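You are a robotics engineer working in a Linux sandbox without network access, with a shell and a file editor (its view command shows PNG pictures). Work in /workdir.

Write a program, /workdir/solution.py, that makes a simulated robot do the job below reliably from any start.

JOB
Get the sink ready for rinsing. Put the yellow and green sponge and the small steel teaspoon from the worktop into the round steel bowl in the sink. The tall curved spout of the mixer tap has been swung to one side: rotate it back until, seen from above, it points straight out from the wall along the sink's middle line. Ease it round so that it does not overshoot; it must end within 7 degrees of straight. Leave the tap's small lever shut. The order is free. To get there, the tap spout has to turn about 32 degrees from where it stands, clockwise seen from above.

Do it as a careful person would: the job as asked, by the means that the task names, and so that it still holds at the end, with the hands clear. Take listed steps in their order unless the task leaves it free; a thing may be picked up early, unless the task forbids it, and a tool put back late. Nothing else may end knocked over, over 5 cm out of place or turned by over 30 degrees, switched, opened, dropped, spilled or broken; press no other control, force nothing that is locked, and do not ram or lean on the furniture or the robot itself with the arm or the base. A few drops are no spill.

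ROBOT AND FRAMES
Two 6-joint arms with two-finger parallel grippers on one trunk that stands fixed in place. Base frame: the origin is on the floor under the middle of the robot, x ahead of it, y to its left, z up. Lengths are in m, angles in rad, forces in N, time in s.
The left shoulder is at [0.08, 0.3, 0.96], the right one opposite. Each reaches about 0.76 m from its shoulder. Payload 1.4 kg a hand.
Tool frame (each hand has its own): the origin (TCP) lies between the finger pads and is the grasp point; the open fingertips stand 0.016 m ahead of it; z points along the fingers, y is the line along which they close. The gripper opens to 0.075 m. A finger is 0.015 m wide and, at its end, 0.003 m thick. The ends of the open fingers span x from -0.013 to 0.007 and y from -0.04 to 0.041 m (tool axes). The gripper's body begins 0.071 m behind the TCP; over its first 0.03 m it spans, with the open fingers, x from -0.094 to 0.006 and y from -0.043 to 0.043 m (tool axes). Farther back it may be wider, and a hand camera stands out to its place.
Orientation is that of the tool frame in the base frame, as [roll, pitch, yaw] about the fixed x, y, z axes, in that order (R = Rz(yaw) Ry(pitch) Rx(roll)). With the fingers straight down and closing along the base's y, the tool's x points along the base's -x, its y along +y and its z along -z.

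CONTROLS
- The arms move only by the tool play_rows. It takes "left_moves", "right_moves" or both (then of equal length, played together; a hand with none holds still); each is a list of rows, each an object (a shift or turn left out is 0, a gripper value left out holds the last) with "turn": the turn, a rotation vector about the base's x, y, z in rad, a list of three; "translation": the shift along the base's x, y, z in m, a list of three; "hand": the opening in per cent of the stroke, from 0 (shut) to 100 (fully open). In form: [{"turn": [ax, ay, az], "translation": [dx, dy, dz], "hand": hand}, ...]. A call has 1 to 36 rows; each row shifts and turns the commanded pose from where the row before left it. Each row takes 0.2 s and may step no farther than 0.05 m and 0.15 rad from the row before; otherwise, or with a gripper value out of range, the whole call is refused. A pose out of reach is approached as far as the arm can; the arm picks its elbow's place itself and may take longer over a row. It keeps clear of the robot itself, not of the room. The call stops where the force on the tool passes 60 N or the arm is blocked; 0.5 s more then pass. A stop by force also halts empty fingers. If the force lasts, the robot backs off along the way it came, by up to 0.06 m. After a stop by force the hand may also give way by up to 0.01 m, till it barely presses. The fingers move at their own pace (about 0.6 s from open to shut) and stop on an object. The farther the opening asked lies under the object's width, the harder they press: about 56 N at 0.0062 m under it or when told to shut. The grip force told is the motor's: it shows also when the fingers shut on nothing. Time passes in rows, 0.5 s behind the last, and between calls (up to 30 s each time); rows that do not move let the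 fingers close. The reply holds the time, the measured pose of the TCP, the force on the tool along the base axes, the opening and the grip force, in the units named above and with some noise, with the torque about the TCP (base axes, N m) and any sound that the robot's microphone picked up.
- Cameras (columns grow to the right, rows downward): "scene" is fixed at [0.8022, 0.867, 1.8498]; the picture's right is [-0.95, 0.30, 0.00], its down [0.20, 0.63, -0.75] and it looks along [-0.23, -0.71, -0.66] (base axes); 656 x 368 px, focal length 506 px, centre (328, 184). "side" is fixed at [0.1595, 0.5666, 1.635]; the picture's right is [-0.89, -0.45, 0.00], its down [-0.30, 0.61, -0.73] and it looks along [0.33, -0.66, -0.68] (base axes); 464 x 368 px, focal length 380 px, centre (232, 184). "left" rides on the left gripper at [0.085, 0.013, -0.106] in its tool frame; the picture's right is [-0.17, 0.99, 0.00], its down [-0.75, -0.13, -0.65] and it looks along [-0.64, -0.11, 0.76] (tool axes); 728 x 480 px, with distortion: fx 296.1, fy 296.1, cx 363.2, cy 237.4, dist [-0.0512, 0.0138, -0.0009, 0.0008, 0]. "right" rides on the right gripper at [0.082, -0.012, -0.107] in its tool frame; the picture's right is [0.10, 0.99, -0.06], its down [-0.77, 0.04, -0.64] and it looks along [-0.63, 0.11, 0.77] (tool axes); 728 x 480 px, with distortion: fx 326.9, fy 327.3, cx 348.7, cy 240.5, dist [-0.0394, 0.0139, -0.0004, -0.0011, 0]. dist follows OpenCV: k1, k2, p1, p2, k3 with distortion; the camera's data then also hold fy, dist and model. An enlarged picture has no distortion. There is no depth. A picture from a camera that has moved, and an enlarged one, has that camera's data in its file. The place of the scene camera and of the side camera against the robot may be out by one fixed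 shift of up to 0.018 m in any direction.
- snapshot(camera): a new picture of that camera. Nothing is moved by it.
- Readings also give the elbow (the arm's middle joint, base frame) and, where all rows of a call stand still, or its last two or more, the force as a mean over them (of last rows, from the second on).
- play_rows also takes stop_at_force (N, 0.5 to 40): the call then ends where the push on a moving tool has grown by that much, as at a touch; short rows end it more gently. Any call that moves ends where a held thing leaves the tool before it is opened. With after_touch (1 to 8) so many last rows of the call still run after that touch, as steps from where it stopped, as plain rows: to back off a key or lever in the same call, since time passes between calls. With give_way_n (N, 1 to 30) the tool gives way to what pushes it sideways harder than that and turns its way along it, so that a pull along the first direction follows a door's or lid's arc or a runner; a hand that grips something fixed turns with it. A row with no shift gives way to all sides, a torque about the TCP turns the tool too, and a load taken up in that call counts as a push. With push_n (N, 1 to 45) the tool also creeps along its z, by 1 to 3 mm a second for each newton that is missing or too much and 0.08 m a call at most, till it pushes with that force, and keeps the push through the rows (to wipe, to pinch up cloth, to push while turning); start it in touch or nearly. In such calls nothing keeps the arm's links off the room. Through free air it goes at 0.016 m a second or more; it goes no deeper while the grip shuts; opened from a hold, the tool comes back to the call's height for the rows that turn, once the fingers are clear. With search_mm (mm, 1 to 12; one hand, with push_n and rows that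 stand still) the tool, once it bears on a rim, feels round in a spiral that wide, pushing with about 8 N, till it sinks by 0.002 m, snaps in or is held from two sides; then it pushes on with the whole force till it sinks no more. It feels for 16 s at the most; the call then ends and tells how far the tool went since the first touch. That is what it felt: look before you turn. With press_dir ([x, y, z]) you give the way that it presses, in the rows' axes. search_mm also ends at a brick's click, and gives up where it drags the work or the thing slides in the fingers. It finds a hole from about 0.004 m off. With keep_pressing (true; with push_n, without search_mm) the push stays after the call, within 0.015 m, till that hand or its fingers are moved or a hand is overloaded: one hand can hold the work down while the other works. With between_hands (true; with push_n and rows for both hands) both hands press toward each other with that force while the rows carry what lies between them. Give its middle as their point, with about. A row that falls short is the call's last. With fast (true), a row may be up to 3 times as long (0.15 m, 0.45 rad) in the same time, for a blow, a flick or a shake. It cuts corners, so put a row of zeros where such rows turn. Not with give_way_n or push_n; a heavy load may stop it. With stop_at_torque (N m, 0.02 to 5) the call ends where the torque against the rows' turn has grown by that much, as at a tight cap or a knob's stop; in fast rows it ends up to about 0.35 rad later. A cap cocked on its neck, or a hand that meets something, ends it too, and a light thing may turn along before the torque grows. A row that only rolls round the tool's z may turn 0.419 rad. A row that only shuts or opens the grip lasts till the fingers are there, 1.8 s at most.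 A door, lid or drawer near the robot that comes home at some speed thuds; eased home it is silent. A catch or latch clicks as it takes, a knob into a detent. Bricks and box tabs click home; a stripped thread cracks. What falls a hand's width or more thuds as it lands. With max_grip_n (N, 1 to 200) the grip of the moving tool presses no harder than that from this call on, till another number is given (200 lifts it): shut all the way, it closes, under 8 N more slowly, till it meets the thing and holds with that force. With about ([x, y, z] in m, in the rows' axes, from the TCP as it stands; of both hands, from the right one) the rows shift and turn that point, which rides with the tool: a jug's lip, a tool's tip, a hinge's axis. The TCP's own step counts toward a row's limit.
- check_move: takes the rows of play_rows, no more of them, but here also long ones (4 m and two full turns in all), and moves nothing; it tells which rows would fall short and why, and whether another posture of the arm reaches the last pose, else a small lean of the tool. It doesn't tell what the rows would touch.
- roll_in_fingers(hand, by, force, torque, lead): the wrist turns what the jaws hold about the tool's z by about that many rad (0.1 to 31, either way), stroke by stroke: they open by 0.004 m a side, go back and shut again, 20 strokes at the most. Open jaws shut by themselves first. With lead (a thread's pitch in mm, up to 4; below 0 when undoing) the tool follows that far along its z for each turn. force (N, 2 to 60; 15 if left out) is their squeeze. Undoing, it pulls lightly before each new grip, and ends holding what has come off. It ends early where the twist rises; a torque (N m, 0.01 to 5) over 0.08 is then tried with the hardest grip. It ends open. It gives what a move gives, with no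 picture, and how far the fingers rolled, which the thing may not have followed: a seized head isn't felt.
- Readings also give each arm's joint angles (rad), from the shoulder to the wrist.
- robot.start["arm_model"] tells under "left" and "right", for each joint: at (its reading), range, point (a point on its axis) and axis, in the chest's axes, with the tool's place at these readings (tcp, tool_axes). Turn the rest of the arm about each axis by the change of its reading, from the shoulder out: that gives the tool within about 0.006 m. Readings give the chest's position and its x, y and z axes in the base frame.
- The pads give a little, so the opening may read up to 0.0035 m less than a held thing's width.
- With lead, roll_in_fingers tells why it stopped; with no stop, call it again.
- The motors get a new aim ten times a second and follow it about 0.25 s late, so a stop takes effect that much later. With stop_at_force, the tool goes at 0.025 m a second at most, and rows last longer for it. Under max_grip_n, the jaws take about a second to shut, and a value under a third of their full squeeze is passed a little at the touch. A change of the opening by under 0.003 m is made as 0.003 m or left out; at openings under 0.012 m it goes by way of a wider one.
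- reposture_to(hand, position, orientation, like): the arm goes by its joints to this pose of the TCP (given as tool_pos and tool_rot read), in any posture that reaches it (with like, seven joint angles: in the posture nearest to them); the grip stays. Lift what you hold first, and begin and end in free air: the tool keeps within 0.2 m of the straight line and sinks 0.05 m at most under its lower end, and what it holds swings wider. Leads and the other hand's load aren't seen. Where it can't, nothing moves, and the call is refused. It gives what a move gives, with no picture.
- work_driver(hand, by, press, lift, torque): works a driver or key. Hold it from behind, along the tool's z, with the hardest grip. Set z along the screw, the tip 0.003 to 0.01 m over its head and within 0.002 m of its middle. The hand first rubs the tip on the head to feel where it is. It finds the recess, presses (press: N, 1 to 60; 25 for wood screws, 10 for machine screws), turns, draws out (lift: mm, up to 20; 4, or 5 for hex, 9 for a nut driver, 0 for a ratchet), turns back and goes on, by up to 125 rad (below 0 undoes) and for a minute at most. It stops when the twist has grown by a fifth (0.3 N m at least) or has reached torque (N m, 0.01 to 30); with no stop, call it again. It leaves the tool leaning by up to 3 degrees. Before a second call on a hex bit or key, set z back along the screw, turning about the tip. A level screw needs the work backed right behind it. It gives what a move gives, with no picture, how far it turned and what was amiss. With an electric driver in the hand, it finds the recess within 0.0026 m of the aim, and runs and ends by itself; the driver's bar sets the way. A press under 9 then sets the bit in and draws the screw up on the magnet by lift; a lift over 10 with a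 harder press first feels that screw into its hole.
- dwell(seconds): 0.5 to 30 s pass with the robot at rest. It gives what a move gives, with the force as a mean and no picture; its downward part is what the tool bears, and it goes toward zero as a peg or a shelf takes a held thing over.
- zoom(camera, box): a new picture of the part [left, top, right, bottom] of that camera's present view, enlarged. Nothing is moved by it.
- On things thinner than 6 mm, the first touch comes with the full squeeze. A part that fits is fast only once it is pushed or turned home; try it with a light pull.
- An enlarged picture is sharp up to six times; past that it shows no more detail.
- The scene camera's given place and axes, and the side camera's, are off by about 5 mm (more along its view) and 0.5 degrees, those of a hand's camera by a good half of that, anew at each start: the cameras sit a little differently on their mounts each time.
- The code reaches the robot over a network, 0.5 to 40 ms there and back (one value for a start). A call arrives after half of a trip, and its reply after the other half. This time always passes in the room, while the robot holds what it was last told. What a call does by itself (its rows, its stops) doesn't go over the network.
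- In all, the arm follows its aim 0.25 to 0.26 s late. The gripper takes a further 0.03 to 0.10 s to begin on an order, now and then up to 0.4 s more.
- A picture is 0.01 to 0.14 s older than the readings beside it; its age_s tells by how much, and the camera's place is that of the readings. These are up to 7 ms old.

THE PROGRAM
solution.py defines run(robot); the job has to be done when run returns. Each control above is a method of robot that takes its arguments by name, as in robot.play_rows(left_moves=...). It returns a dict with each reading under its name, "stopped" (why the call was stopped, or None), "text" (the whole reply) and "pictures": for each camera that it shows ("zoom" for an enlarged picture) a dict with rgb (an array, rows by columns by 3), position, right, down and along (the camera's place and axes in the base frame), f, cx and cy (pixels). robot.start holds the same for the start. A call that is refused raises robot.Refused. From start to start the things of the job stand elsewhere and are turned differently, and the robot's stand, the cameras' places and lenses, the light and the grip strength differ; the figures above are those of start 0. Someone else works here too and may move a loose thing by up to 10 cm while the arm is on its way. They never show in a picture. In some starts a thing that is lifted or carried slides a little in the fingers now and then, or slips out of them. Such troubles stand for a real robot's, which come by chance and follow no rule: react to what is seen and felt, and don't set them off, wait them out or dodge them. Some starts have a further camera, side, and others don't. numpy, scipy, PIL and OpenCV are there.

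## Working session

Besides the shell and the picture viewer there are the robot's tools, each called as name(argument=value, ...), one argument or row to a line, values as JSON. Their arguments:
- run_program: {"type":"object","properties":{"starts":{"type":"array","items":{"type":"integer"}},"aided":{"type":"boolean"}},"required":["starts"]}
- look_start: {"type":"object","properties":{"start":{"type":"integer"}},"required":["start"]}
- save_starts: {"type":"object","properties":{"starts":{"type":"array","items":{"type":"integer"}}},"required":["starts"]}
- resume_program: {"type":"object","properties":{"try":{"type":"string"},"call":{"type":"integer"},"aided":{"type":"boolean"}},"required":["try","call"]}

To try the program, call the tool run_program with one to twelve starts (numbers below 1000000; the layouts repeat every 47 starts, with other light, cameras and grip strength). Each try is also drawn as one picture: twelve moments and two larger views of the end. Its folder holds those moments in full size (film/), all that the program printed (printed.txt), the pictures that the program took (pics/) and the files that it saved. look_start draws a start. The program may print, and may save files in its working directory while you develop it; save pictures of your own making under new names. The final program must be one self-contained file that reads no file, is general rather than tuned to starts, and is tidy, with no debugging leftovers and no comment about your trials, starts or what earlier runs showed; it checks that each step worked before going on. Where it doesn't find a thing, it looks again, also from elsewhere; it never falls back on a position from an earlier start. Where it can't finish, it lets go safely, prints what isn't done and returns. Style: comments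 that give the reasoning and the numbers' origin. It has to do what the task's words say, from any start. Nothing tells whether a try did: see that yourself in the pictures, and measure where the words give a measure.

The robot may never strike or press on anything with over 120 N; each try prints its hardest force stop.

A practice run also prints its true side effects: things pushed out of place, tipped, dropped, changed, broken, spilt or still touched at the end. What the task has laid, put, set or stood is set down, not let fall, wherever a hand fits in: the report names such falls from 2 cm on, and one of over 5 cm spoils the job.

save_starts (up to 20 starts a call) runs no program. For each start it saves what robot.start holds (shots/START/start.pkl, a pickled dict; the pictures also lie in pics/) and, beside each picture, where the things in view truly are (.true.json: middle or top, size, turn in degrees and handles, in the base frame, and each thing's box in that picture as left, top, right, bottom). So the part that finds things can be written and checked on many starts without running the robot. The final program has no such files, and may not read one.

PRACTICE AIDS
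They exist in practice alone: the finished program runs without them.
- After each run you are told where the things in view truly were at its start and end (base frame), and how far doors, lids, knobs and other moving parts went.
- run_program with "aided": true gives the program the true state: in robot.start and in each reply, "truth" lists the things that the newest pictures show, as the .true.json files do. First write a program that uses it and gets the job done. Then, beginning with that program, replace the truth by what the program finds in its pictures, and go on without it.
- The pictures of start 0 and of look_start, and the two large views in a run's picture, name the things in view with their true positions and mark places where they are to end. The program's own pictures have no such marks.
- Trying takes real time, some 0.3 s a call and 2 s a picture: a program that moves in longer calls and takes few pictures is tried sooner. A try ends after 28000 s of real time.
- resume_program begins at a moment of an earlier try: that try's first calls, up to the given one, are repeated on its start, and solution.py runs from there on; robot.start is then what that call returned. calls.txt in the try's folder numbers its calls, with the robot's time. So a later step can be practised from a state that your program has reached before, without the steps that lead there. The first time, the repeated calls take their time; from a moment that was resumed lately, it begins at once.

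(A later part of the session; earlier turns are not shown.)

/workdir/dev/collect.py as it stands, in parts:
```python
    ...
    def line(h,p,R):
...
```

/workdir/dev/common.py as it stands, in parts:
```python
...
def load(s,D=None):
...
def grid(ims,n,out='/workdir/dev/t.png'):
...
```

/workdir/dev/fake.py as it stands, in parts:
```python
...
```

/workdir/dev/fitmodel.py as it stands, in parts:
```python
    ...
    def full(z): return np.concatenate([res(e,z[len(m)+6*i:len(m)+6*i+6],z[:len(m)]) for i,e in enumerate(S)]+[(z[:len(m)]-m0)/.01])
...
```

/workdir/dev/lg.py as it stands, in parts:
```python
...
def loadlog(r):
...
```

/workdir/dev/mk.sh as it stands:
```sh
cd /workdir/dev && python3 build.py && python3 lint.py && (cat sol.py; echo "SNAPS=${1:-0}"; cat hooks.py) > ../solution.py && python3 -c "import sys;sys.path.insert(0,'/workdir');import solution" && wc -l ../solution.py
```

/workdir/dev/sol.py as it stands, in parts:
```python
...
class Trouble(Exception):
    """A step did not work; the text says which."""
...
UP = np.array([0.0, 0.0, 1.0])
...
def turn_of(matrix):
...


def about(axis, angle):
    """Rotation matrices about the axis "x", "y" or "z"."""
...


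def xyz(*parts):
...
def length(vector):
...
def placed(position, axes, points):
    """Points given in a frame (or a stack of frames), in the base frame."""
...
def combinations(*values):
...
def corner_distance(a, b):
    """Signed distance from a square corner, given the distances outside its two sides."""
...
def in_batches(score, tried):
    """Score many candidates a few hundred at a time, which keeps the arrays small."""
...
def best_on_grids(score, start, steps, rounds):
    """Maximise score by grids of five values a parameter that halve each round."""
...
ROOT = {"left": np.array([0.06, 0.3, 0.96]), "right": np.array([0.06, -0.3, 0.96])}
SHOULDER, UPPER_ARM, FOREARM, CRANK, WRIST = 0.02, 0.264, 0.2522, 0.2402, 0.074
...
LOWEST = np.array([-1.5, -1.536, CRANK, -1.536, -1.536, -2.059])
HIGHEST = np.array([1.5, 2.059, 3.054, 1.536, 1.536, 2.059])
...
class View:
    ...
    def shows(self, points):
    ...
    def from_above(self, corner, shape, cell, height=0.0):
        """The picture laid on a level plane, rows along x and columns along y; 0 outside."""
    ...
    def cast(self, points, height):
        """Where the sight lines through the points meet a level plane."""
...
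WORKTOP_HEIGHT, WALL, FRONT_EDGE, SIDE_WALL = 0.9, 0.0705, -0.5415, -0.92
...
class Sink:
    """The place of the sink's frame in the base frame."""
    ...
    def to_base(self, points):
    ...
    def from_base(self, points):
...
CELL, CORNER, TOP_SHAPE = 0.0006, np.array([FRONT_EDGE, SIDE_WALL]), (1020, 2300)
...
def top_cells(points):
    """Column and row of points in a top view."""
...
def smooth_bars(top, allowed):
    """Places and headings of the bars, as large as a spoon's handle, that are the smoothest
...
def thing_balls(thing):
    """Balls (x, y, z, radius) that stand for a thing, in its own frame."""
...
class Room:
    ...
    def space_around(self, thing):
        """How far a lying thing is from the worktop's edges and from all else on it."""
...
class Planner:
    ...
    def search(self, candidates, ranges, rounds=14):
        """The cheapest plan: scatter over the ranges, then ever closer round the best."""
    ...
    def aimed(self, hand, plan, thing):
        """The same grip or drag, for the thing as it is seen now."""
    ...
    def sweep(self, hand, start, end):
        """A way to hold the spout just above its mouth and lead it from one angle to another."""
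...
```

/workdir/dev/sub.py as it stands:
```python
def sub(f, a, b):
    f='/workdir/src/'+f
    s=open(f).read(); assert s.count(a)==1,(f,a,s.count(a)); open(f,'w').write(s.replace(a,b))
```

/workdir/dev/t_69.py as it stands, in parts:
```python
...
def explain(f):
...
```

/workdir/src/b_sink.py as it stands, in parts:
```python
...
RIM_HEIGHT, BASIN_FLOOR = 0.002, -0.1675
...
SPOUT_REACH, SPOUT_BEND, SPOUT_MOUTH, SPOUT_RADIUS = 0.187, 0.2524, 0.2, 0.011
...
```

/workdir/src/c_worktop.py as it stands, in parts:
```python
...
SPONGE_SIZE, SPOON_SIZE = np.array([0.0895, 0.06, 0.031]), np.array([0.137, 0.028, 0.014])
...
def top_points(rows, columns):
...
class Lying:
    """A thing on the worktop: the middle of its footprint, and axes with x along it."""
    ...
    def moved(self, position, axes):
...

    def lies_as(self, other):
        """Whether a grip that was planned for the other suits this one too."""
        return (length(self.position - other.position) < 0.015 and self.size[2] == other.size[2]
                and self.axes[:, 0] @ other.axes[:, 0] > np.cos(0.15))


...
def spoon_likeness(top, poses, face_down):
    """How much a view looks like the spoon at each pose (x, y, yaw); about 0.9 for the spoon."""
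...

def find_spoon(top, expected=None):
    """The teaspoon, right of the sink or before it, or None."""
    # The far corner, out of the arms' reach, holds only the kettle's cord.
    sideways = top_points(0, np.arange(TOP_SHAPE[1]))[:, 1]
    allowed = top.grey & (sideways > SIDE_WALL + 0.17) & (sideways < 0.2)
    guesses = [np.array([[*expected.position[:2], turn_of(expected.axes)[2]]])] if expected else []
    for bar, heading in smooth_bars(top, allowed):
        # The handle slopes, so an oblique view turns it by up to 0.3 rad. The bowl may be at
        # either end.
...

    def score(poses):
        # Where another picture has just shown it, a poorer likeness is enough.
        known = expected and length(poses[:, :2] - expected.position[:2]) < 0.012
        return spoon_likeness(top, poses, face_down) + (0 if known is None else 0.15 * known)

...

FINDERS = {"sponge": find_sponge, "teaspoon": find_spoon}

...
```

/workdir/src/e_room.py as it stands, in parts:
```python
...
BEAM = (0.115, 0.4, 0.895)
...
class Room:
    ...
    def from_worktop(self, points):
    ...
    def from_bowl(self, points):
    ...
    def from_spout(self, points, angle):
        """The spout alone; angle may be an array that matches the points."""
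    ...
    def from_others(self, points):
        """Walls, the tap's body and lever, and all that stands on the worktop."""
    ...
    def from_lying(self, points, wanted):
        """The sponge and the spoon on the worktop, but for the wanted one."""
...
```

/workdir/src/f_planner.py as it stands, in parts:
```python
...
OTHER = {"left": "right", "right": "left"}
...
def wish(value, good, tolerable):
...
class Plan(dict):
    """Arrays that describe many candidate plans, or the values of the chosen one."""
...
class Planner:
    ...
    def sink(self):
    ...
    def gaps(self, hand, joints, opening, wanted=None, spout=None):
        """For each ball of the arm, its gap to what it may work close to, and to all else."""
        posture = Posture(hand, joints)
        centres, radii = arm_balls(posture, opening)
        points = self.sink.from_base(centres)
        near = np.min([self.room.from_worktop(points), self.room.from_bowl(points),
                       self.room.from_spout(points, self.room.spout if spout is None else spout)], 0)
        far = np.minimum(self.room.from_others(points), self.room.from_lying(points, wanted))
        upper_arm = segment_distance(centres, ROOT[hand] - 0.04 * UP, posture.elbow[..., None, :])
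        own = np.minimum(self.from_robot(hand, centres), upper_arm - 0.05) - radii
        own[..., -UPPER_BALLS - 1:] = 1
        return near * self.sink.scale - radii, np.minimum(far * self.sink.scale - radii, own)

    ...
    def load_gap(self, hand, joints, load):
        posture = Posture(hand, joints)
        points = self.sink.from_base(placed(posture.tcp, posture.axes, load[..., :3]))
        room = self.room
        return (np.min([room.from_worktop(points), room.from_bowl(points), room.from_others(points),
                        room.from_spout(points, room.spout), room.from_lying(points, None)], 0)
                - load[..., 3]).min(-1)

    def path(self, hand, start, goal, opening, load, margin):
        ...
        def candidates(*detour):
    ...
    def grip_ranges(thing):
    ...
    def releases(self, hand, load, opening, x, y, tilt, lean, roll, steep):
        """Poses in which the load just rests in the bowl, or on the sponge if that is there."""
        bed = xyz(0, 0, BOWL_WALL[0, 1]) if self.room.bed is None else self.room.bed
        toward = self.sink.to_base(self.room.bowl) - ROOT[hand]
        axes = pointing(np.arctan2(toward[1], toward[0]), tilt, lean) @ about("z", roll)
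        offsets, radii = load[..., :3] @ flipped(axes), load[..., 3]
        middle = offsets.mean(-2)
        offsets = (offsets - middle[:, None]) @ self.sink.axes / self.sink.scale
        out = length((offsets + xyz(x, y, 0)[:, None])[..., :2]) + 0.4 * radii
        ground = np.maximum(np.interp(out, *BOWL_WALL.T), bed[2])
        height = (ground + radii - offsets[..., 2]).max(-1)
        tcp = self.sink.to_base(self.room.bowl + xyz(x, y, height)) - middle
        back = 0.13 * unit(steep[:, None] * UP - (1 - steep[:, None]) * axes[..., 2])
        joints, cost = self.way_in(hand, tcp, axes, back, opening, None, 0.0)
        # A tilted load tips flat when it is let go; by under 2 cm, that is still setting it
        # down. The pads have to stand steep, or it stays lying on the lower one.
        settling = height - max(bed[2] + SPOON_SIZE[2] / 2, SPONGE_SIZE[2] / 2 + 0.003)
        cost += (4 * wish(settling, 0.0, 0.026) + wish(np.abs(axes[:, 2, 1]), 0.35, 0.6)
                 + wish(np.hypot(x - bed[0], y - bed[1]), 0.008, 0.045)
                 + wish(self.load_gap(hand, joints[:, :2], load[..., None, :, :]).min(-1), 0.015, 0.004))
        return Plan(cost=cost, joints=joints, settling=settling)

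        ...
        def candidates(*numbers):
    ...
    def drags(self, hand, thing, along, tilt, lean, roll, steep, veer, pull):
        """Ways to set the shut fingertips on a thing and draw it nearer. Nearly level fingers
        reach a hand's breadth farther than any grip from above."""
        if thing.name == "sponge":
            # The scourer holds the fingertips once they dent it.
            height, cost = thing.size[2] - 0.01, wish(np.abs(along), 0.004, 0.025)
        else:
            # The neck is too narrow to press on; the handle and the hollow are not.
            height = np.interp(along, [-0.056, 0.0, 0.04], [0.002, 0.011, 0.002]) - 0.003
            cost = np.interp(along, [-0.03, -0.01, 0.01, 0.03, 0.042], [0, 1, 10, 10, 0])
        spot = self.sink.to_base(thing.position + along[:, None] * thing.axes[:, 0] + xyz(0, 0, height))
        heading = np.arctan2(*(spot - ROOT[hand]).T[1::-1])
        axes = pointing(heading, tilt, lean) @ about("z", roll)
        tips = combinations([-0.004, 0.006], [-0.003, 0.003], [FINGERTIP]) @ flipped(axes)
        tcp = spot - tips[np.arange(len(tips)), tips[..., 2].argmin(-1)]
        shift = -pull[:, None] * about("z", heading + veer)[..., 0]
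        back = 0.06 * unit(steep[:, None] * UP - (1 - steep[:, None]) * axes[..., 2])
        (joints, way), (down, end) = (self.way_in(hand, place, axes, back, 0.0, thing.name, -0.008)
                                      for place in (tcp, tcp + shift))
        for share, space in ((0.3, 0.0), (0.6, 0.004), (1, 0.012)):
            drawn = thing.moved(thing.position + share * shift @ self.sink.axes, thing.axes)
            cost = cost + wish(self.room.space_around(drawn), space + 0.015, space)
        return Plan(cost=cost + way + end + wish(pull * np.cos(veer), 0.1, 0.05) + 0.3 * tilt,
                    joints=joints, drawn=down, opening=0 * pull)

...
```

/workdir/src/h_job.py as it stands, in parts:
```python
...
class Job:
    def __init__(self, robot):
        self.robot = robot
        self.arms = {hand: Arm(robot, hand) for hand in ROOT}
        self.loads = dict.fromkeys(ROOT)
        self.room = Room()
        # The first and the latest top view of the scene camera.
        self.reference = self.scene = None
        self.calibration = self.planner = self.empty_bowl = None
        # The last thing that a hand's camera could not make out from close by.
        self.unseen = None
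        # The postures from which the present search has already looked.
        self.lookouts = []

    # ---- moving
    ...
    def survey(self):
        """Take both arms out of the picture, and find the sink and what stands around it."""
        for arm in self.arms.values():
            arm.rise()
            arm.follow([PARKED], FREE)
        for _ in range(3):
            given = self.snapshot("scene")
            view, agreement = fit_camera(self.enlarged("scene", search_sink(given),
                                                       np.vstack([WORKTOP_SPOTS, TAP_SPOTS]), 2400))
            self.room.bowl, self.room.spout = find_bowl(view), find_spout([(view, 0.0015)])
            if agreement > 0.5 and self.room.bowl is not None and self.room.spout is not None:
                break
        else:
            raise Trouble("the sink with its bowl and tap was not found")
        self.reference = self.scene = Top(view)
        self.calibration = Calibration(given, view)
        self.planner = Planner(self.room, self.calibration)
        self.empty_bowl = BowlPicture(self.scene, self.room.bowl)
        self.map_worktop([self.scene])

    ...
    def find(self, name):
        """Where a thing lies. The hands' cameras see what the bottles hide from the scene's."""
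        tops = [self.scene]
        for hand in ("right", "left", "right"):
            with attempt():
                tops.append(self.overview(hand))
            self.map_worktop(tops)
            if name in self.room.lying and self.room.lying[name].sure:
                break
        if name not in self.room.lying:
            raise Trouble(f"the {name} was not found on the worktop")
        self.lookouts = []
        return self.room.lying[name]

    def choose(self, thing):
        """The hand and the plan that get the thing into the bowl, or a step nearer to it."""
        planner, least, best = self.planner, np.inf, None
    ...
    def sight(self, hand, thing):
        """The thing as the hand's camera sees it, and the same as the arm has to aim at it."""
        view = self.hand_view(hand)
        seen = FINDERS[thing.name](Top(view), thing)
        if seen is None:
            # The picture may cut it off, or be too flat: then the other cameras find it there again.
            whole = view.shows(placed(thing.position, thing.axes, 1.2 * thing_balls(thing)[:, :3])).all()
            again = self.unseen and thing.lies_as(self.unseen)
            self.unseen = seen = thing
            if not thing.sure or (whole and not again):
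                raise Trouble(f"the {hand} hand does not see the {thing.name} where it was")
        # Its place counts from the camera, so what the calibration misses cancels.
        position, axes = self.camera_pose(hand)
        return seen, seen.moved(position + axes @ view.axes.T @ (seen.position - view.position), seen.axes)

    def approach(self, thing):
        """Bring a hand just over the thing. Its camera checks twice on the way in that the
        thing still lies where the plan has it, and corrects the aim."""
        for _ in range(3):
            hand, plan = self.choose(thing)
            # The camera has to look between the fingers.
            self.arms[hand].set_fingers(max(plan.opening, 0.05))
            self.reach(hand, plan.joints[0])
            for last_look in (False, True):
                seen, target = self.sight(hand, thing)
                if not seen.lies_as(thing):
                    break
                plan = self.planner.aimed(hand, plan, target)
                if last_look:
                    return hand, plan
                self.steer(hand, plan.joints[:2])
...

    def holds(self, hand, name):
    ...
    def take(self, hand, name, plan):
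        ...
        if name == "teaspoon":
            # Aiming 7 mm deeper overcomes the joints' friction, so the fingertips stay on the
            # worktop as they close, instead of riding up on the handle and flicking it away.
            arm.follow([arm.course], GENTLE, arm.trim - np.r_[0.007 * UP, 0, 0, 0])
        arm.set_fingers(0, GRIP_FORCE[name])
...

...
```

```bash
cd /workdir/dev; cat > grips.py <<'E'
import re,glob,sys
out=[]
for f in sorted(sum([glob.glob('/workdir/runs/%s/trace.txt'%p) for p in sys.argv[1:]],[])):
    Ls=open(f).read().split('\n');c=None
    for i,l in enumerate(Ls):
        m=re.search(r'choose teaspoon (\w+) (\w+) \S+ along (\S+) pitch (\S+) lean (\S+)',l)
        if m:c=m.groups()
        if re.search(r'fingers \w+ 0 (30|20|15|12) ',l) and c:
            z=lambda s:float(re.search(r'miss \[([^\]]*)\]',s).group(1).split()[2]);w=lambda s:float(re.search(r' w (\S+)',s).group(1))
            pre=[x for x in Ls[i-4:i] if 'steer' in x][-1];post=[x for x in Ls[i+1:i+2] if 'follow' in x]
            out.append((abs(int(c[4])),'%s a%s p%s l%s dz%.0f w%.1f/%s'%(f.split('/')[3].replace('_start','_'),c[2],c[3],c[4],z(l)-z(pre),w(l),post and w(post[0]))))
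o=[x[1].ljust(44) for x in sorted(out)]
for i in range(0,len(o),3):print(*o[i:i+3])
E
python grips.py '0[0-2]*'; wc -l f0.txt f1.txt
```

```text
012_7 a11 p40 l-0 dz0 w5.0/5.0               015_19 a-3 p36 l0 dz1 w5.9/5.9               016_9 a-9 p35 l0 dz0 w5.5/5.6               
012_16 a-8 p12 l-1 dz-1 w6.0/6.0             015_29 a-10 p39 l1 dz1 w5.7/5.7              015_4 a-10 p41 l-1 dz-0 w5.8/5.8            
016_9 a-7 p40 l-1 dz-0 w5.2/[]               024_47 a-16 p27 l1 dz-0 w6.1/[]              025_63 a-6 p17 l-1 dz-0 w5.5/5.5            
025_66 a-7 p27 l1 dz0 w5.9/5.9               013_17 a-9 p41 l-2 dz-0 w6.0/6.0             015_5 a-10 p40 l-2 dz-0 w6.1/6.1            
024_54 a-9 p33 l-2 dz0 w5.7/5.7              015_13 a-0 p38 l-3 dz0 w5.0/4.8              015_19 a-9 p32 l3 dz-0 w6.2/6.2             
015_24 a-18 p36 l3 dz-1 w6.8/6.8             015_4 a-10 p45 l-3 dz-0 w5.8/5.8             016_15 a-7 p26 l3 dz-1 w5.7/5.5             
016_6 a-11 p42 l3 dz-0 w6.0/6.0              025_60 a2 p38 l-3 dz-0 w4.9/4.9              015_25 a-15 p39 l4 dz-0 w6.5/6.5            
015_25 a-2 p-3 l-4 dz0 w5.4/5.4              016_15 a11 p37 l4 dz0 w5.2/5.2               016_6 a-8 p12 l-4 dz-5 w5.7/5.7             
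024_49 a-14 p25 l-4 dz-0 w6.1/6.1            024_49 a-9 p41 l-4 dz-1 w5.9/5.9             025_2 a-10 p42 l-4 dz-0 w6.0/6.0            
025_60 a-15 p19 l4 dz-1 w6.3/6.3             025_2 a-15 p27 l-5 dz0 w6.0/6.0              025_66 a-15 p21 l-5 dz0 w6.3/6.3            
013_17 a-13 p42 l-6 dz-0 w6.0/[]             013_8 a-22 p42 l6 dz1 w6.5/6.5               015_1 a12 p36 l-6 dz-1 w5.4/5.4             
015_13 a6 p36 l-6 dz0 w4.7/4.7               024_47 a-22 p16 l-6 dz-1 w6.5/[]             025_28 a12 p29 l6 dz-0 w5.0/[]              
025_72 a0 p22 l6 dz-1 w5.0/5.0               012_16 a-16 p35 l7 dz-1 w6.6/6.6             015_5 a1 p41 l-7 dz-1 w5.8/5.8              
024_20 a4 p15 l7 dz-2 w4.8/4.8               016_3 a-6 p42 l8 dz-1 w5.6/5.6               024_20 a12 p30 l9 dz-1 w5.5/5.5             
024_26 a-18 p4 l-9 dz-1 w6.5/6.5             016_3 a12 p39 l-10 dz1 w5.7/5.7              024_27 a12 p36 l11 dz4 w4.4/4.4             
024_47 a-13 p48 l-11 dz-1 w6.3/[]            025_28 a11 p25 l-11 dz0 w5.5/5.5             025_63 a12 p41 l-12 dz0 w5.3/5.3            
024_23 a12 p40 l13 dz1 w5.3/5.3              024_28 a5 p40 l13 dz-2 w5.3/5.3              025_28 a-1 p-10 l-13 dz-1 w5.3/5.0          
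025_28 a5 p36 l13 dz-0 w4.7/[]               025_72 a-10 p34 l13 dz-3 w5.9/5.9            012_7 a12 p20 l-14 dz-2 w5.2/5.2            
016_18 a11 p45 l14 dz5 w5.6/5.6              016_60 a-3 p25 l-14 dz-2 w5.1/5.1            024_47 a-7 p49 l-14 dz-2 w6.1/6.1           
025_28 a-8 p35 l14 dz-2 w4.5/[]              016_60 a-11 p32 l-15 dz-2 w5.5/5.5           015_24 a-5 p-15 l-17 dz-3 w5.8/5.4          
024_54 a12 p43 l-17 dz3 w4.9/4.9             025_71 a-4 p-15 l-18 dz6 w0.0/0.0            016_12 a10 p42 l-20 dz-1 w5.2/5.2           
016_14 a2 p34 l-21 dz0 w5.6/5.6              016_10 a8 p-10 l-24 dz-0 w4.8/2.1            024_61 a7 p42 l-25 dz-1 w5.1/5.1            
015_29 a9 p12 l26 dz0 w4.1/4.1               024_68 a10 p26 l-27 dz-2 w4.4/4.4            013_22 a5 p44 l-29 dz-1 w3.9/3.9            
016_11 a11 p-15 l-29 dz-0 w7.8/7.8           012_22 a-48 p46 l-32 dz-4 w0.0/0.0          
  140 f0.txt
  139 f1.txt
  279 total
```

```bash
cd /workdir; sed -i 's/Aiming 7 mm deeper/Aiming 5 mm deeper/; s/np.r_\[0.007 \* UP, 0, 0, 0\]/np.r_[0.005 * UP, 0, 0, 0]/' src/h_job.py; awk 'length>100{print FILENAME":"FNR":"length}' src/*.py | wc -l;  awk 'length>104{print FILENAME":"FNR": "$0}' src/*.py | cut -c1-170
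```

```text
26
src/c_worktop.py:294:         darkest, brightest = (extreme(before.level, np.ones((7, 7))) for extreme in (cv2.erode, cv2.dilate))
src/c_worktop.py:295:         return np.sum(self.INSIDE & ((self.level < darkest - 0.2) | (self.level > brightest + 0.2))) > 100
src/f_planner.py:47:         return (wish(np.minimum(read - LOWEST, HIGHEST - read), 0.12, 0.04)[..., [0, 1, 3, 4, 5]].sum(-1)
src/f_planner.py:48:                 + wish(np.minimum(read, joints)[..., 2] - CRANK, 0.55, 0.2) + wish(read[..., 2], 2.8, 3))
src/f_planner.py:98:             needed = np.minimum(margin, (end_gaps - 0.003 + 0.2 * length(tcps[..., None, :] - end_tcps)).min(-1))
src/f_planner.py:144:         tcp = self.sink.to_base(thing.position + along[:, None] * thing.axes[..., 0] + xyz(0, 0, height))
src/f_planner.py:157:         return Plan(cost=cost + way, way=way, joints=joints, load=load, opening=np.full(len(tcp), opening))
src/f_planner.py:185:                  + wish(self.load_gap(hand, joints[:, :2], load[..., None, :, :]).min(-1), 0.015, 0.004))
src/f_planner.py:213:                     + wish(self.room.space_around(laid), 0.03, 0.012) + length(laid.position - thing.position))
src/f_planner.py:217:         return self.search(candidates, 2 * self.grip_ranges(thing) + spot + self.RELEASE_RANGES, rounds=40)
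src/h_job.py:195:         for extra, plan_for in ((0, planner.grip_for_bowl), (4, planner.grip_for_relay), (10, planner.drag)):
src/h_job.py:210:             whole = view.shows(placed(thing.position, thing.axes, 1.2 * thing_balls(thing)[:, :3])).all()
src/h_job.py:217:         return seen, seen.moved(position + axes @ view.axes.T @ (seen.position - view.position), seen.axes)
```

```bash
cd /workdir/dev; python - <<'E'
from sub import sub
sub('c_worktop.py','''        darkest, brightest = (extreme(before.level, np.ones((7, 7))) for extreme in (cv2.erode, cv2.dilate))
        return np.sum(self.INSIDE & ((self.level < darkest - 0.2) | (self.level > brightest + 0.2))) > 100
''','''        darker = cv2.erode(before.level, np.ones((7, 7))) - self.level
        brighter = self.level - cv2.dilate(before.level, np.ones((7, 7)))
        return np.sum(self.INSIDE & (np.maximum(darker, brighter) > 0.2)) > 100
''')
sub('f_planner.py','''        return (wish(np.minimum(read - LOWEST, HIGHEST - read), 0.12, 0.04)[..., [0, 1, 3, 4, 5]].sum(-1)
                + wish(np.minimum(read, joints)[..., 2] - CRANK, 0.55, 0.2) + wish(read[..., 2], 2.8, 3))
''','''        to_ends = np.minimum(read - LOWEST, HIGHEST - read)[..., [0, 1, 3, 4, 5]]
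        bend = np.minimum(read, joints)[..., 2] - CRANK
        return (wish(to_ends, 0.12, 0.04).sum(-1) + wish(bend, 0.55, 0.2)
                + wish(read[..., 2], 2.8, 3))
''')
sub('f_planner.py','''            needed = np.minimum(margin, (end_gaps - 0.003 + 0.2 * length(tcps[..., None, :] - end_tcps)).min(-1))
''','''            from_ends = length(tcps[..., None, :] - end_tcps)
            needed = np.minimum(margin, (end_gaps - 0.003 + 0.2 * from_ends).min(-1))
''')
sub('f_planner.py','''        tcp = self.sink.to_base(thing.position + along[:, None] * thing.axes[..., 0] + xyz(0, 0, height))
''','''        tcp = self.sink.to_base(thing.spot(along, height))
''')
sub('f_planner.py','''        spot = self.sink.to_base(thing.position + along[:, None] * thing.axes[:, 0] + xyz(0, 0, height))
''','''        spot = self.sink.to_base(thing.spot(along, height))
''')
sub('c_worktop.py','''    def lies_as(self, other):''','''    def spot(self, along, height):
        return self.position + along[:, None] * self.axes[..., 0] + xyz(0, 0, height)

    def lies_as(self, other):''')
sub('f_planner.py','''        return Plan(cost=cost + way, way=way, joints=joints, load=load, opening=np.full(len(tcp), opening))
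''','''        return Plan(cost=cost + way, way=way, joints=joints, load=load,
                    opening=np.full(len(tcp), opening))
''')
sub('f_planner.py','''        cost += (4 * wish(settling''','''        past_lip = self.load_gap(hand, joints[:, :2], load[..., None, :, :]).min(-1)
        cost += (4 * wish(settling''')
sub('f_planner.py','''wish(self.load_gap(hand, joints[:, :2], load[..., None, :, :]).min(-1), 0.015, 0.004))''','''wish(past_lip, 0.015, 0.004))''')
sub('f_planner.py','''                    + wish(self.room.space_around(laid), 0.03, 0.012) + length(laid.position - thing.position))
''','''                    + wish(self.room.space_around(laid), 0.03, 0.012)
                    + length(laid.position - thing.position))
''')
sub('f_planner.py','''        return self.search(candidates, 2 * self.grip_ranges(thing) + spot + self.RELEASE_RANGES, rounds=40)
''','''        ranges = 2 * self.grip_ranges(thing) + spot + self.RELEASE_RANGES
        return self.search(candidates, ranges, rounds=40)
''')
sub('h_job.py','''        for extra, plan_for in ((0, planner.grip_for_bowl), (4, planner.grip_for_relay), (10, planner.drag)):
''','''        for extra, plan_for in ((0, planner.grip_for_bowl), (4, planner.grip_for_relay),
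                                (10, planner.drag)):
''')
sub('h_job.py','''            whole = view.shows(placed(thing.position, thing.axes, 1.2 * thing_balls(thing)[:, :3])).all()
''','''            outline = placed(thing.position, thing.axes, 1.2 * thing_balls(thing)[:, :3])
''')
sub('h_job.py','(whole and not again)','(view.shows(outline).all() and not again)')
sub('h_job.py','''        return seen, seen.moved(position + axes @ view.axes.T @ (seen.position - view.position), seen.axes)
''','''        from_camera = (seen.position - view.position) @ view.axes
        return seen, seen.moved(position + axes @ from_camera, seen.axes)
''')
E
awk 'length>100{print FILENAME":"FNR": "$0}' ../src/*.py | cut -c8-150; wc -l f0.txt f1.txt; tail -qn1 f0.txt f1.txt
```

```text
b_sink.py:179:     floor = combinations(np.arange(-0.33, -0.13, 0.003), np.arange(-0.14, 0.14, 0.003), [BASIN_FLOOR])
c_worktop.py:65:         self.bare = opened(seen & (length(blurred(tints, 3)) < 0.2) & (shade > -0.75) & (shade < 0.45)
c_worktop.py:180:         contrast = np.minimum(np.roll(beside, flank, (0, 1)), np.roll(beside, -flank, (0, 1))) - inside
c_worktop.py:284:         # The sponge's corners rest on the curved wall, so its top is some 4 cm over the basin's floor.
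d_calibration.py:21:         window = padded[row - half:row + half + 2 * search, column - half:column + half + 2 * search]
e_room.py:126:                 outside = np.abs((points - thing.position) @ thing.axes) - thing.size * [0.5, 0.5, 1]
f_planner.py:37:             best = tried[np.argsort(in_batches(lambda batch: candidates(*batch.T).cost, tried))[:25]]
f_planner.py:54:         beam = corner_distance(np.maximum(centres[..., 0] - BEAM[0], np.abs(centres[..., 1]) - BEAM[1]),
f_planner.py:66:                        self.room.from_spout(points, self.room.spout if spout is None else spout)], 0)
f_planner.py:151:         lacking = np.maximum(self.sink.to_base(thing.position)[..., 2] + floor + down - tcp[:, 2], 0)
f_planner.py:272:             tube = xyz(-SPOUT_REACH * np.cos(angles), -SPOUT_REACH * np.sin(angles), height[:, None])
h_job.py:210:             # The picture may cut it off, or be too flat: then the other cameras find it there again.
  213 f0.txt
  214 f1.txt
  427 total
025_start28 right 401 1 0 1.03 4 0 1.03 4 0
016_start9 left 130 1 0 - - - - - -
```

```bash
cd /workdir/dev; python - <<'E'
from sub import sub
sub('b_sink.py','''np.arange(-0.14, 0.14, 0.003), [BASIN_FLOOR])''','''np.arange(-0.14, 0.14, 0.003),
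                         [BASIN_FLOOR])''')
sub('c_worktop.py','''< 0.2) & (shade > -0.75) & (shade < 0.45)
''','''< 0.2)
                           & (shade > -0.75) & (shade < 0.45)
''')
sub('c_worktop.py','''        contrast = np.minimum(np.roll(beside, flank, (0, 1)), np.roll(beside, -flank, (0, 1))) - inside
''','''        contrast = np.min([np.roll(beside, side * flank, (0, 1)) for side in (-1, 1)], 0) - inside
''')
sub('c_worktop.py',"so its top is some 4 cm over the basin's floor.","so its top is some 4 cm high.")
sub('d_calibration.py','''        window = padded[row - half:row + half + 2 * search, column - half:column + half + 2 * search]
''','''        window = padded[row - half:row + half + 2 * search,
                        column - half:column + half + 2 * search]
''')
sub('e_room.py','''                outside = np.abs((points - thing.position) @ thing.axes) - thing.size * [0.5, 0.5, 1]
''','''                outside = np.abs((points - thing.position) @ thing.axes) - thing.size / [2, 2, 1]
''')
sub('f_planner.py','''            best = tried[np.argsort(in_batches(lambda batch: candidates(*batch.T).cost, tried))[:25]]
''','''            costs = in_batches(lambda batch: candidates(*batch.T).cost, tried)
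            best = tried[np.argsort(costs)[:25]]
''')
sub('f_planner.py','''        beam = corner_distance(np.maximum(centres[..., 0] - BEAM[0], np.abs(centres[..., 1]) - BEAM[1]),
                               centres[..., 2] - BEAM[2])
        parked = corner_distance(centres[..., 0] - 0.27,
                                 np.abs(centres[..., 1] - ROOT[OTHER[hand]][1]) - 0.07)
''','''        x, y, z = np.moveaxis(centres, -1, 0)
        beam = corner_distance(np.maximum(x - BEAM[0], np.abs(y) - BEAM[1]), z - BEAM[2])
        parked = corner_distance(x - 0.27, np.abs(y - ROOT[OTHER[hand]][1]) - 0.07)
''')
sub('f_planner.py','''        near = np.min([self.room.from_worktop(points), self.room.from_bowl(points),
                       self.room.from_spout(points, self.room.spout if spout is None else spout)], 0)
        far = np.minimum(self.room.from_others(points), self.room.from_lying(points, wanted))
''','''        room = self.room
        near = np.min([room.from_worktop(points), room.from_bowl(points),
                       room.from_spout(points, room.spout if spout is None else spout)], 0)
        far = np.minimum(room.from_others(points), room.from_lying(points, wanted))
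''')
sub('f_planner.py','''        lacking = np.maximum(self.sink.to_base(thing.position)[..., 2] + floor + down - tcp[:, 2], 0)
''','''        lacking = np.maximum(self.sink.origin[2] + floor + down - tcp[:, 2], 0)
''')
sub('f_planner.py','''            tube = xyz(-SPOUT_REACH * np.cos(angles), -SPOUT_REACH * np.sin(angles), height[:, None])
''','''            tube = height[:, None, None] * UP - SPOUT_REACH * about("z", angles)[..., 0]
''')
sub('h_job.py','''            # The picture may cut it off, or be too flat: then the other cameras find it there again.
''','''            # The picture may cut it off. Or it is too flat a view, if the other cameras have
            # since found the thing at the same place again.
''')
E
sleep 500; wc -l f0.txt f1.txt
```

```text
  275 f0.txt
  277 f1.txt
  552 total
```

```bash
cd /workdir/dev; cat > t_find_sum.py <<'E'
R=[l.split() for f in('f0.txt','f1.txt') for l in open(f)];R=[r for r in R if len(r)==11]
print(len(R))
def cls(r,k):
    if r[k]=='-':return 'none'
    c,e,fd=float(r[k]),float(r[k+1]),r[k+2]
    return ('ok' if e<20 and r[3]=='1' else 'FALSE')+('+' if c>.7 else '?')+('' if fd==r[4] or k==5 else 'face')
import collections
for k,v in sorted(collections.Counter((r[3],r[4],cls(r,5),cls(r,8)) for r in R).items()):print(k,v)
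for r in R:
    if cls(r,8).startswith('FALSE') or 'face' in cls(r,8):print(*r)
E
python t_find_sum.py | head -60
```

```text
688
('0', '0', 'none', 'none') 115
('1', '0', 'FALSE+', 'FALSE+') 2
('1', '0', 'FALSE?', 'FALSE?') 1
('1', '0', 'none', 'FALSE?face') 1
('1', '0', 'none', 'none') 234
('1', '0', 'ok+', 'FALSE+face') 3
('1', '0', 'ok+', 'ok+') 272
('1', '0', 'ok+', 'ok+face') 12
('1', '0', 'ok?', 'FALSE+face') 1
('1', '0', 'ok?', 'ok+face') 1
('1', '0', 'ok?', 'ok?') 45
('1', '0', 'ok?', 'ok?face') 1
015_start19 right 107 1 0 0.71 30 0 0.71 30 0
015_start19 right 201 1 0 0.67 27 0 0.67 27 0
015_start19 right 234 1 0 0.84 3 0 0.90 19 1
015_start25 left 424 1 0 0.90 3 0 0.91 8 1
015_start25 left 433 1 0 0.85 6 0 0.88 16 1
015_start4 scene+ 153 1 0 0.85 1 0 0.87 9 1
015_start4 left 381 1 0 0.94 2 0 0.94 16 1
015_start4 left 391 1 0 0.84 2 0 0.87 16 1
025_start60 left 425 1 0 0.78 8 0 0.82 21 1
025_start66 right 97 1 0 0.77 21 0 0.77 21 0
025_start66 left 314 1 0 0.80 3 0 0.80 19 1
025_start66 left 324 1 0 0.92 3 0 0.94 22 1
025_start71 left 142 1 0 - - - 0.57 23 1
016_start10 ref 13 1 0 0.71 2 0 0.73 9 1
016_start10 scene+ 202 1 0 0.77 4 0 0.77 10 1
016_start9 left 290 1 0 0.91 3 0 0.92 6 1
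024_start47 right 206 1 0 0.63 3 0 0.79 23 1
024_start47 right+ 371 1 0 0.80 8 0 0.82 9 1
024_start47 right 410 1 0 0.61 9 0 0.67 9 1
024_start47 right 426 1 0 0.77 7 0 0.80 44 1
024_start47 right 496 1 0 0.77 4 0 0.97 6 1
024_start47 right 513 1 0 0.67 5 0 0.73 17 1
```

```bash
cd /workdir/dev; kill -- -$(cat /tmp/bash_jobs.1000/f83232949e02/pid); python - <<'E'
s=open('../src/c_worktop.py').read()
i=s.index("    def score(poses):\n        # Where another"); j=s.index('FINDERS =')
s=s[:i]+'''    def likeliest(face_down):
        def score(poses):
            # Where another picture has just shown it, a poorer likeness is enough.
            known = expected and length(poses[:, :2] - expected.position[:2]) < 0.012
            return spoon_likeness(top, poses, face_down) + (0 if known is None else 0.15 * known)

        fits = [best_on_grids(score, poses[score(poses).argmax()], [0.002, 0.002, 0.03], 3)
                for poses in guesses]
        pose, likeness = max(fits, key=lambda fit: fit[1], default=(np.zeros(3), 0.0))
        return Lying("teaspoon", pose[:2], pose[2], SPOON_SIZE, likeness, face_down)

    spoon = likeliest(expected is not None and expected.face_down)
    if not spoon.sure:
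        # A spoon that has slipped may lie on its other face. From above or along the handle
        # the two look alike, so only a far better likeness tells.
        turned_over = likeliest(not spoon.face_down)
        if turned_over.sure and turned_over.certainty > spoon.certainty + 0.35:
            return turned_over
    return spoon if spoon.certainty > 0.55 else None


'''+s[j:]
open('../src/c_worktop.py','w').write(s)
E
bash mk.sh; cat > t_x.py <<'E'
from t_69 import *
L=loadlog('025_start71');T=Sink(*L['T'])
P,tops=load('025_start71',280,345)
known=None
for t in tops:
    s=find_spoon(t,known);print(s and (s.position,s.certainty,s.face_down))
    if s and (known is None or s.certainty>known.certainty):known=s
P.room.lying={'teaspoon':known};P.room.bed=xyz(0,0,.04)
for f in(P.grip_for_bowl,P.grip_for_relay,P.drag):
    for h in ROOT:
        p=f(h,known);print(f.__name__,h,'%.1f'%p.cost,p.numbers[:5], explain(lambda:P.aimed(h,p,known)))
for h in ROOT:print(P.sweep(h,.55,0).cost)
E
python t_x.py
```

```text
undefined set() set() unused set() long []
2023 ../solution.py
None
None
None
NoneTraceback (most recent call last):
  File "/workdir/dev/t_x.py", line 11, in <module>
    p=f(h,known);print(f.__name__,h,'%.1f'%p.cost,p.numbers[:5], explain(lambda:P.aimed(h,p,known)))
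  File "/workdir/dev/sol.py", line 1276, in grip_for_bowl
    return self.search(candidates, self.grip_ranges(thing) + self.RELEASE_RANGES, rounds=24)
                                   ~~~~~~~~~~~~~~~~^^^^^^^
  File "/workdir/dev/sol.py", line 1237, in grip_ranges
    along = (-0.03, 0.03) if thing.name == "sponge" else (-0.048, 0.012)
                             ^^^^^^^^^^
AttributeError: 'NoneType' object has no attribute 'name'
```

```bash
cd /workdir/dev; cat > t_x.py <<'E'
from t_69 import *
L=loadlog('025_start71');T=Sink(*L['T']);t=L['views'][-5][3]['teaspoon']
p=T.from_base(np.array(t['centre']));h=T.from_base(np.array(t['handles'][0]));yaw=np.arctan2(*(p-h)[1::-1])
P,tops=load('025_start71',280,345)
known=Lying('teaspoon',p[:2],yaw,SPOON_SIZE,.7,True)
ims=[]
for t in tops:
    s=find_spoon(t,known);print(s and (s.position-p,s.certainty,s.face_down))
    im=t.view.from_above(CORNER,TOP_SHAPE,CELL).copy();im[t.bare,1]+=25;im[~t.grey,2]=160
    for b,hd in smooth_bars(t,t.grey):
        d=.028*xyz(np.cos(hd),np.sin(hd),0);cv2.line(im,*[tuple(int(x) for x in top_cells(b+k*d)) for k in(-1,1)],(255,0,0),1)
    c,r=top_cells(p).astype(int);ims.append(im[r-170:r+170,c-170:c+170])
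C.grid(ims,4)
P.room.lying={'teaspoon':known};P.room.bed=xyz(0,0,.04)
for f in(P.grip_for_relay,P.drag):
    for h in ROOT:
        p=f(h,known);print(f.__name__,h,'%.1f'%p.cost,p.numbers[:5], explain(lambda:P.aimed(h,p,known)))
for h in ROOT:print(P.sweep(h,.55,0).cost)
E
python t_x.py
```

```text
(array([ 0.001, -0.002, -0.009]), np.float64(0.9634704137446592), True)
(array([-0.004, -0.004, -0.009]), np.float64(0.8682703411599931), True)
(array([ 0.006, -0.004, -0.009]), np.float64(0.6116264237243425), True)
(array([ 0.002, -0.002, -0.009]), np.float64(0.872170715190706), True)
grip_for_relay left 141.5 [-0.048 -0.377 -0.55   0.965  0.09 ] (0.05,0.5):0.550->4.3 (0.006,0.045):0.044->0.9 (0.55,0.2):-1.342->133.1
grip_for_relay right 4.1 [-0.041  0.062 -0.423  0.796  0.57 ] (0.05,0.5):0.423->0.7 (0.006,0.045):0.037->0.6 (0.03,0.006):0.007->0.9
drag left 53.2 [-0.048  1.3   -0.9    0.918  0.78 ] (0.55,0.2):-0.340->47.3 (0.03,0.006):0.008->0.8 (0.014,0.005):0.004->4.0 (0.1,0.05):0.061->0.6
drag right 0.1 [ 0.048  0.267  0.747 -1.835  0.447] 
0.6895718208107537
67.21767053375054
```

View /workdir/dev/t.png

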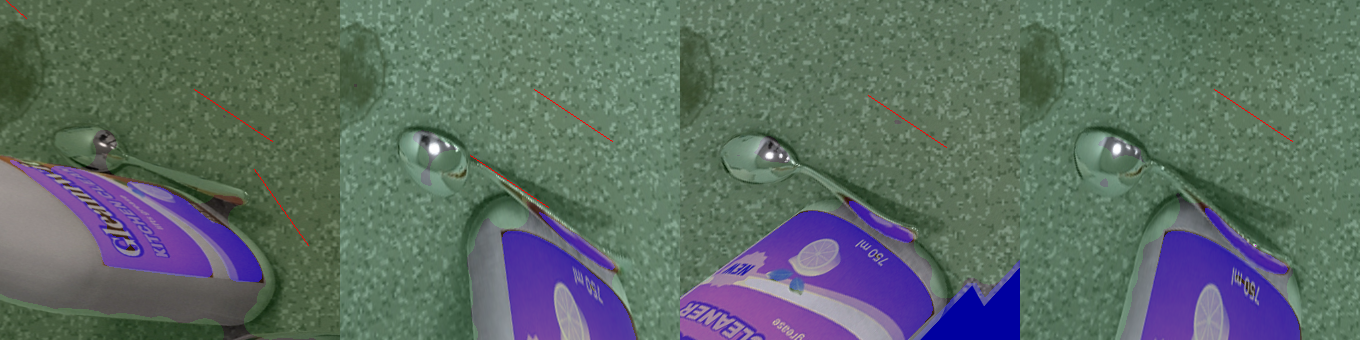

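```bash
cd /workdir/dev; python - <<'E'
from sub import sub
s=open('../src/c_worktop.py').read()
i=s.index("def find_spoon"); j=s.index('FINDERS =')
s=s[:i]+'''def poses_around(place, aheads, asides, yaws):
    """Poses (x, y, yaw) near a place, shifted along and across their own heading."""
    ahead, aside, yaw = combinations(aheads, asides, yaws).T
    places = placed(place, about("z", yaw), xyz(ahead, aside, 0)[:, None])
    return np.column_stack([places[:, 0, :2], yaw])


def likeliest_spoon(top, guesses, expected):
    """The teaspoon, from the best pose in each group of guesses; None if nothing is like it."""
    def likeliest(face_down):
        def score(poses):
            # Where another picture has just shown it, a poorer likeness is enough.
            known = expected and length(poses[:, :2] - expected.position[:2]) < 0.012
            return spoon_likeness(top, poses, face_down) + (0 if known is None else 0.15 * known)

        starts = [poses[in_batches(score, poses).argmax()] for poses in guesses]
        fits = [best_on_grids(score, start, [0.002, 0.002, 0.03], 3) for start in starts]
        pose, likeness = max(fits, key=lambda fit: fit[1], default=(np.zeros(3), 0.0))
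        return Lying("teaspoon", pose[:2], pose[2], SPOON_SIZE, likeness, face_down)

    spoon = likeliest(expected is not None and expected.face_down)
    if not spoon.sure:
        # A spoon that has slipped may lie on its other face. From above or along the handle
        # the two look alike, so only a far better likeness tells.
        turned_over = likeliest(not spoon.face_down)
        if turned_over.sure and turned_over.certainty > spoon.certainty + 0.3:
            return turned_over
    return spoon if spoon.certainty > 0.55 else None


def find_spoon(top, expected=None):
    """The teaspoon, right of the sink or before it, or None."""
    # The far corner, out of the arms' reach, holds only the kettle's cord.
    sideways = top_points(0, np.arange(TOP_SHAPE[1]))[:, 1]
    allowed = top.grey & (sideways > SIDE_WALL + 0.17) & (sideways < 0.2)
    guesses = [np.array([[*expected.position[:2], turn_of(expected.axes)[2]]])] if expected else []
    for bar, heading in smooth_bars(top, allowed):
        # The handle slopes, so an oblique view turns it by up to 0.3 rad. The bowl may be at
        # either end.
        turns = heading + np.arange(-0.3, 0.31, 0.04)
        guesses.append(poses_around(top.view.cast(bar, 0.007), np.arange(-0.009, 0.052, 0.003),
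                                    [-0.002, 0, 0.002], np.r_[turns, turns + np.pi]))
    return likeliest_spoon(top, guesses, expected)


def comb_for_spoon(top, place):
    """Try every pose within 10 cm of a place. That is slow, but it finds the teaspoon hard by
    another thing too, where its handle does not stand out as a bar."""
    guesses = [poses_around(place, np.arange(-0.1, 0.1, 0.008), np.arange(-0.1, 0.1, 0.004), yaws)
               for yaws in np.split(np.radians(np.arange(0, 360, 4)), 18)]
    return likeliest_spoon(top, guesses, None)


'''+s[j:]
open('../src/c_worktop.py','w').write(s)
sub('h_job.py','''        if name not in self.room.lying:
            raise Trouble(f"the {name} was not found on the worktop")
''','''        if name not in self.room.lying:
            lost = name == "teaspoon" and name in self.last_places
            sights = [comb_for_spoon(top, self.last_places[name]) for top in tops if lost]
            if not any(sights):
                raise Trouble(f"the {name} was not found on the worktop")
            self.room.lying[name] = max(filter(None, sights), key=lambda seen: seen.certainty)
''')
sub('h_job.py','''        # The postures from which the present search has already looked.
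        self.lookouts = []
''','''        # Where each thing was last seen or held, and from where the present search has looked.
        self.last_places, self.lookouts = {}, []
''')
sub('h_job.py','''            hand, plan = self.choose(thing)
''','''            self.last_places[thing.name] = thing.position
            hand, plan = self.choose(thing)
''')
sub('h_job.py','''        for _ in range(3):
            if self.loads[hand] is not None and self.holds(hand, name):
''','''        self.last_places[name] = self.calibration.sink.from_base(self.arms[hand].pose[0])
        for _ in range(3):
            if self.loads[hand] is not None and self.holds(hand, name):
''')
E
bash mk.sh; cat > t_x.py <<'E'
from t_69 import *
P,tops=load('025_start71',280,345)
for t in tops:
    t0=time.time();s=comb_for_spoon(t,xyz(-.305,-.393,.1));print(s and (s.position,s.certainty,s.face_down),time.time()-t0)
P,tops=load('016_start10' if 0 else '025_start71',200,212)
for t in tops:
  for pl in((-.2,-.25),(-.2,-.62)):
    s=comb_for_spoon(t,xyz(*pl,.1));print(s and (s.position,s.certainty,s.face_down))
E
python t_x.py
```

```text
undefined set() set() unused set() long []
2046 ../solution.py
(array([-0.279, -0.411,  0.   ]), np.float64(0.6849667068141104), False) 16.792031288146973
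None 17.387375831604004
(array([-0.284, -0.43 ,  0.   ]), np.float64(0.8499915697305719), True) 16.956360340118408
None 15.12171983718872
None
None
None
None
```

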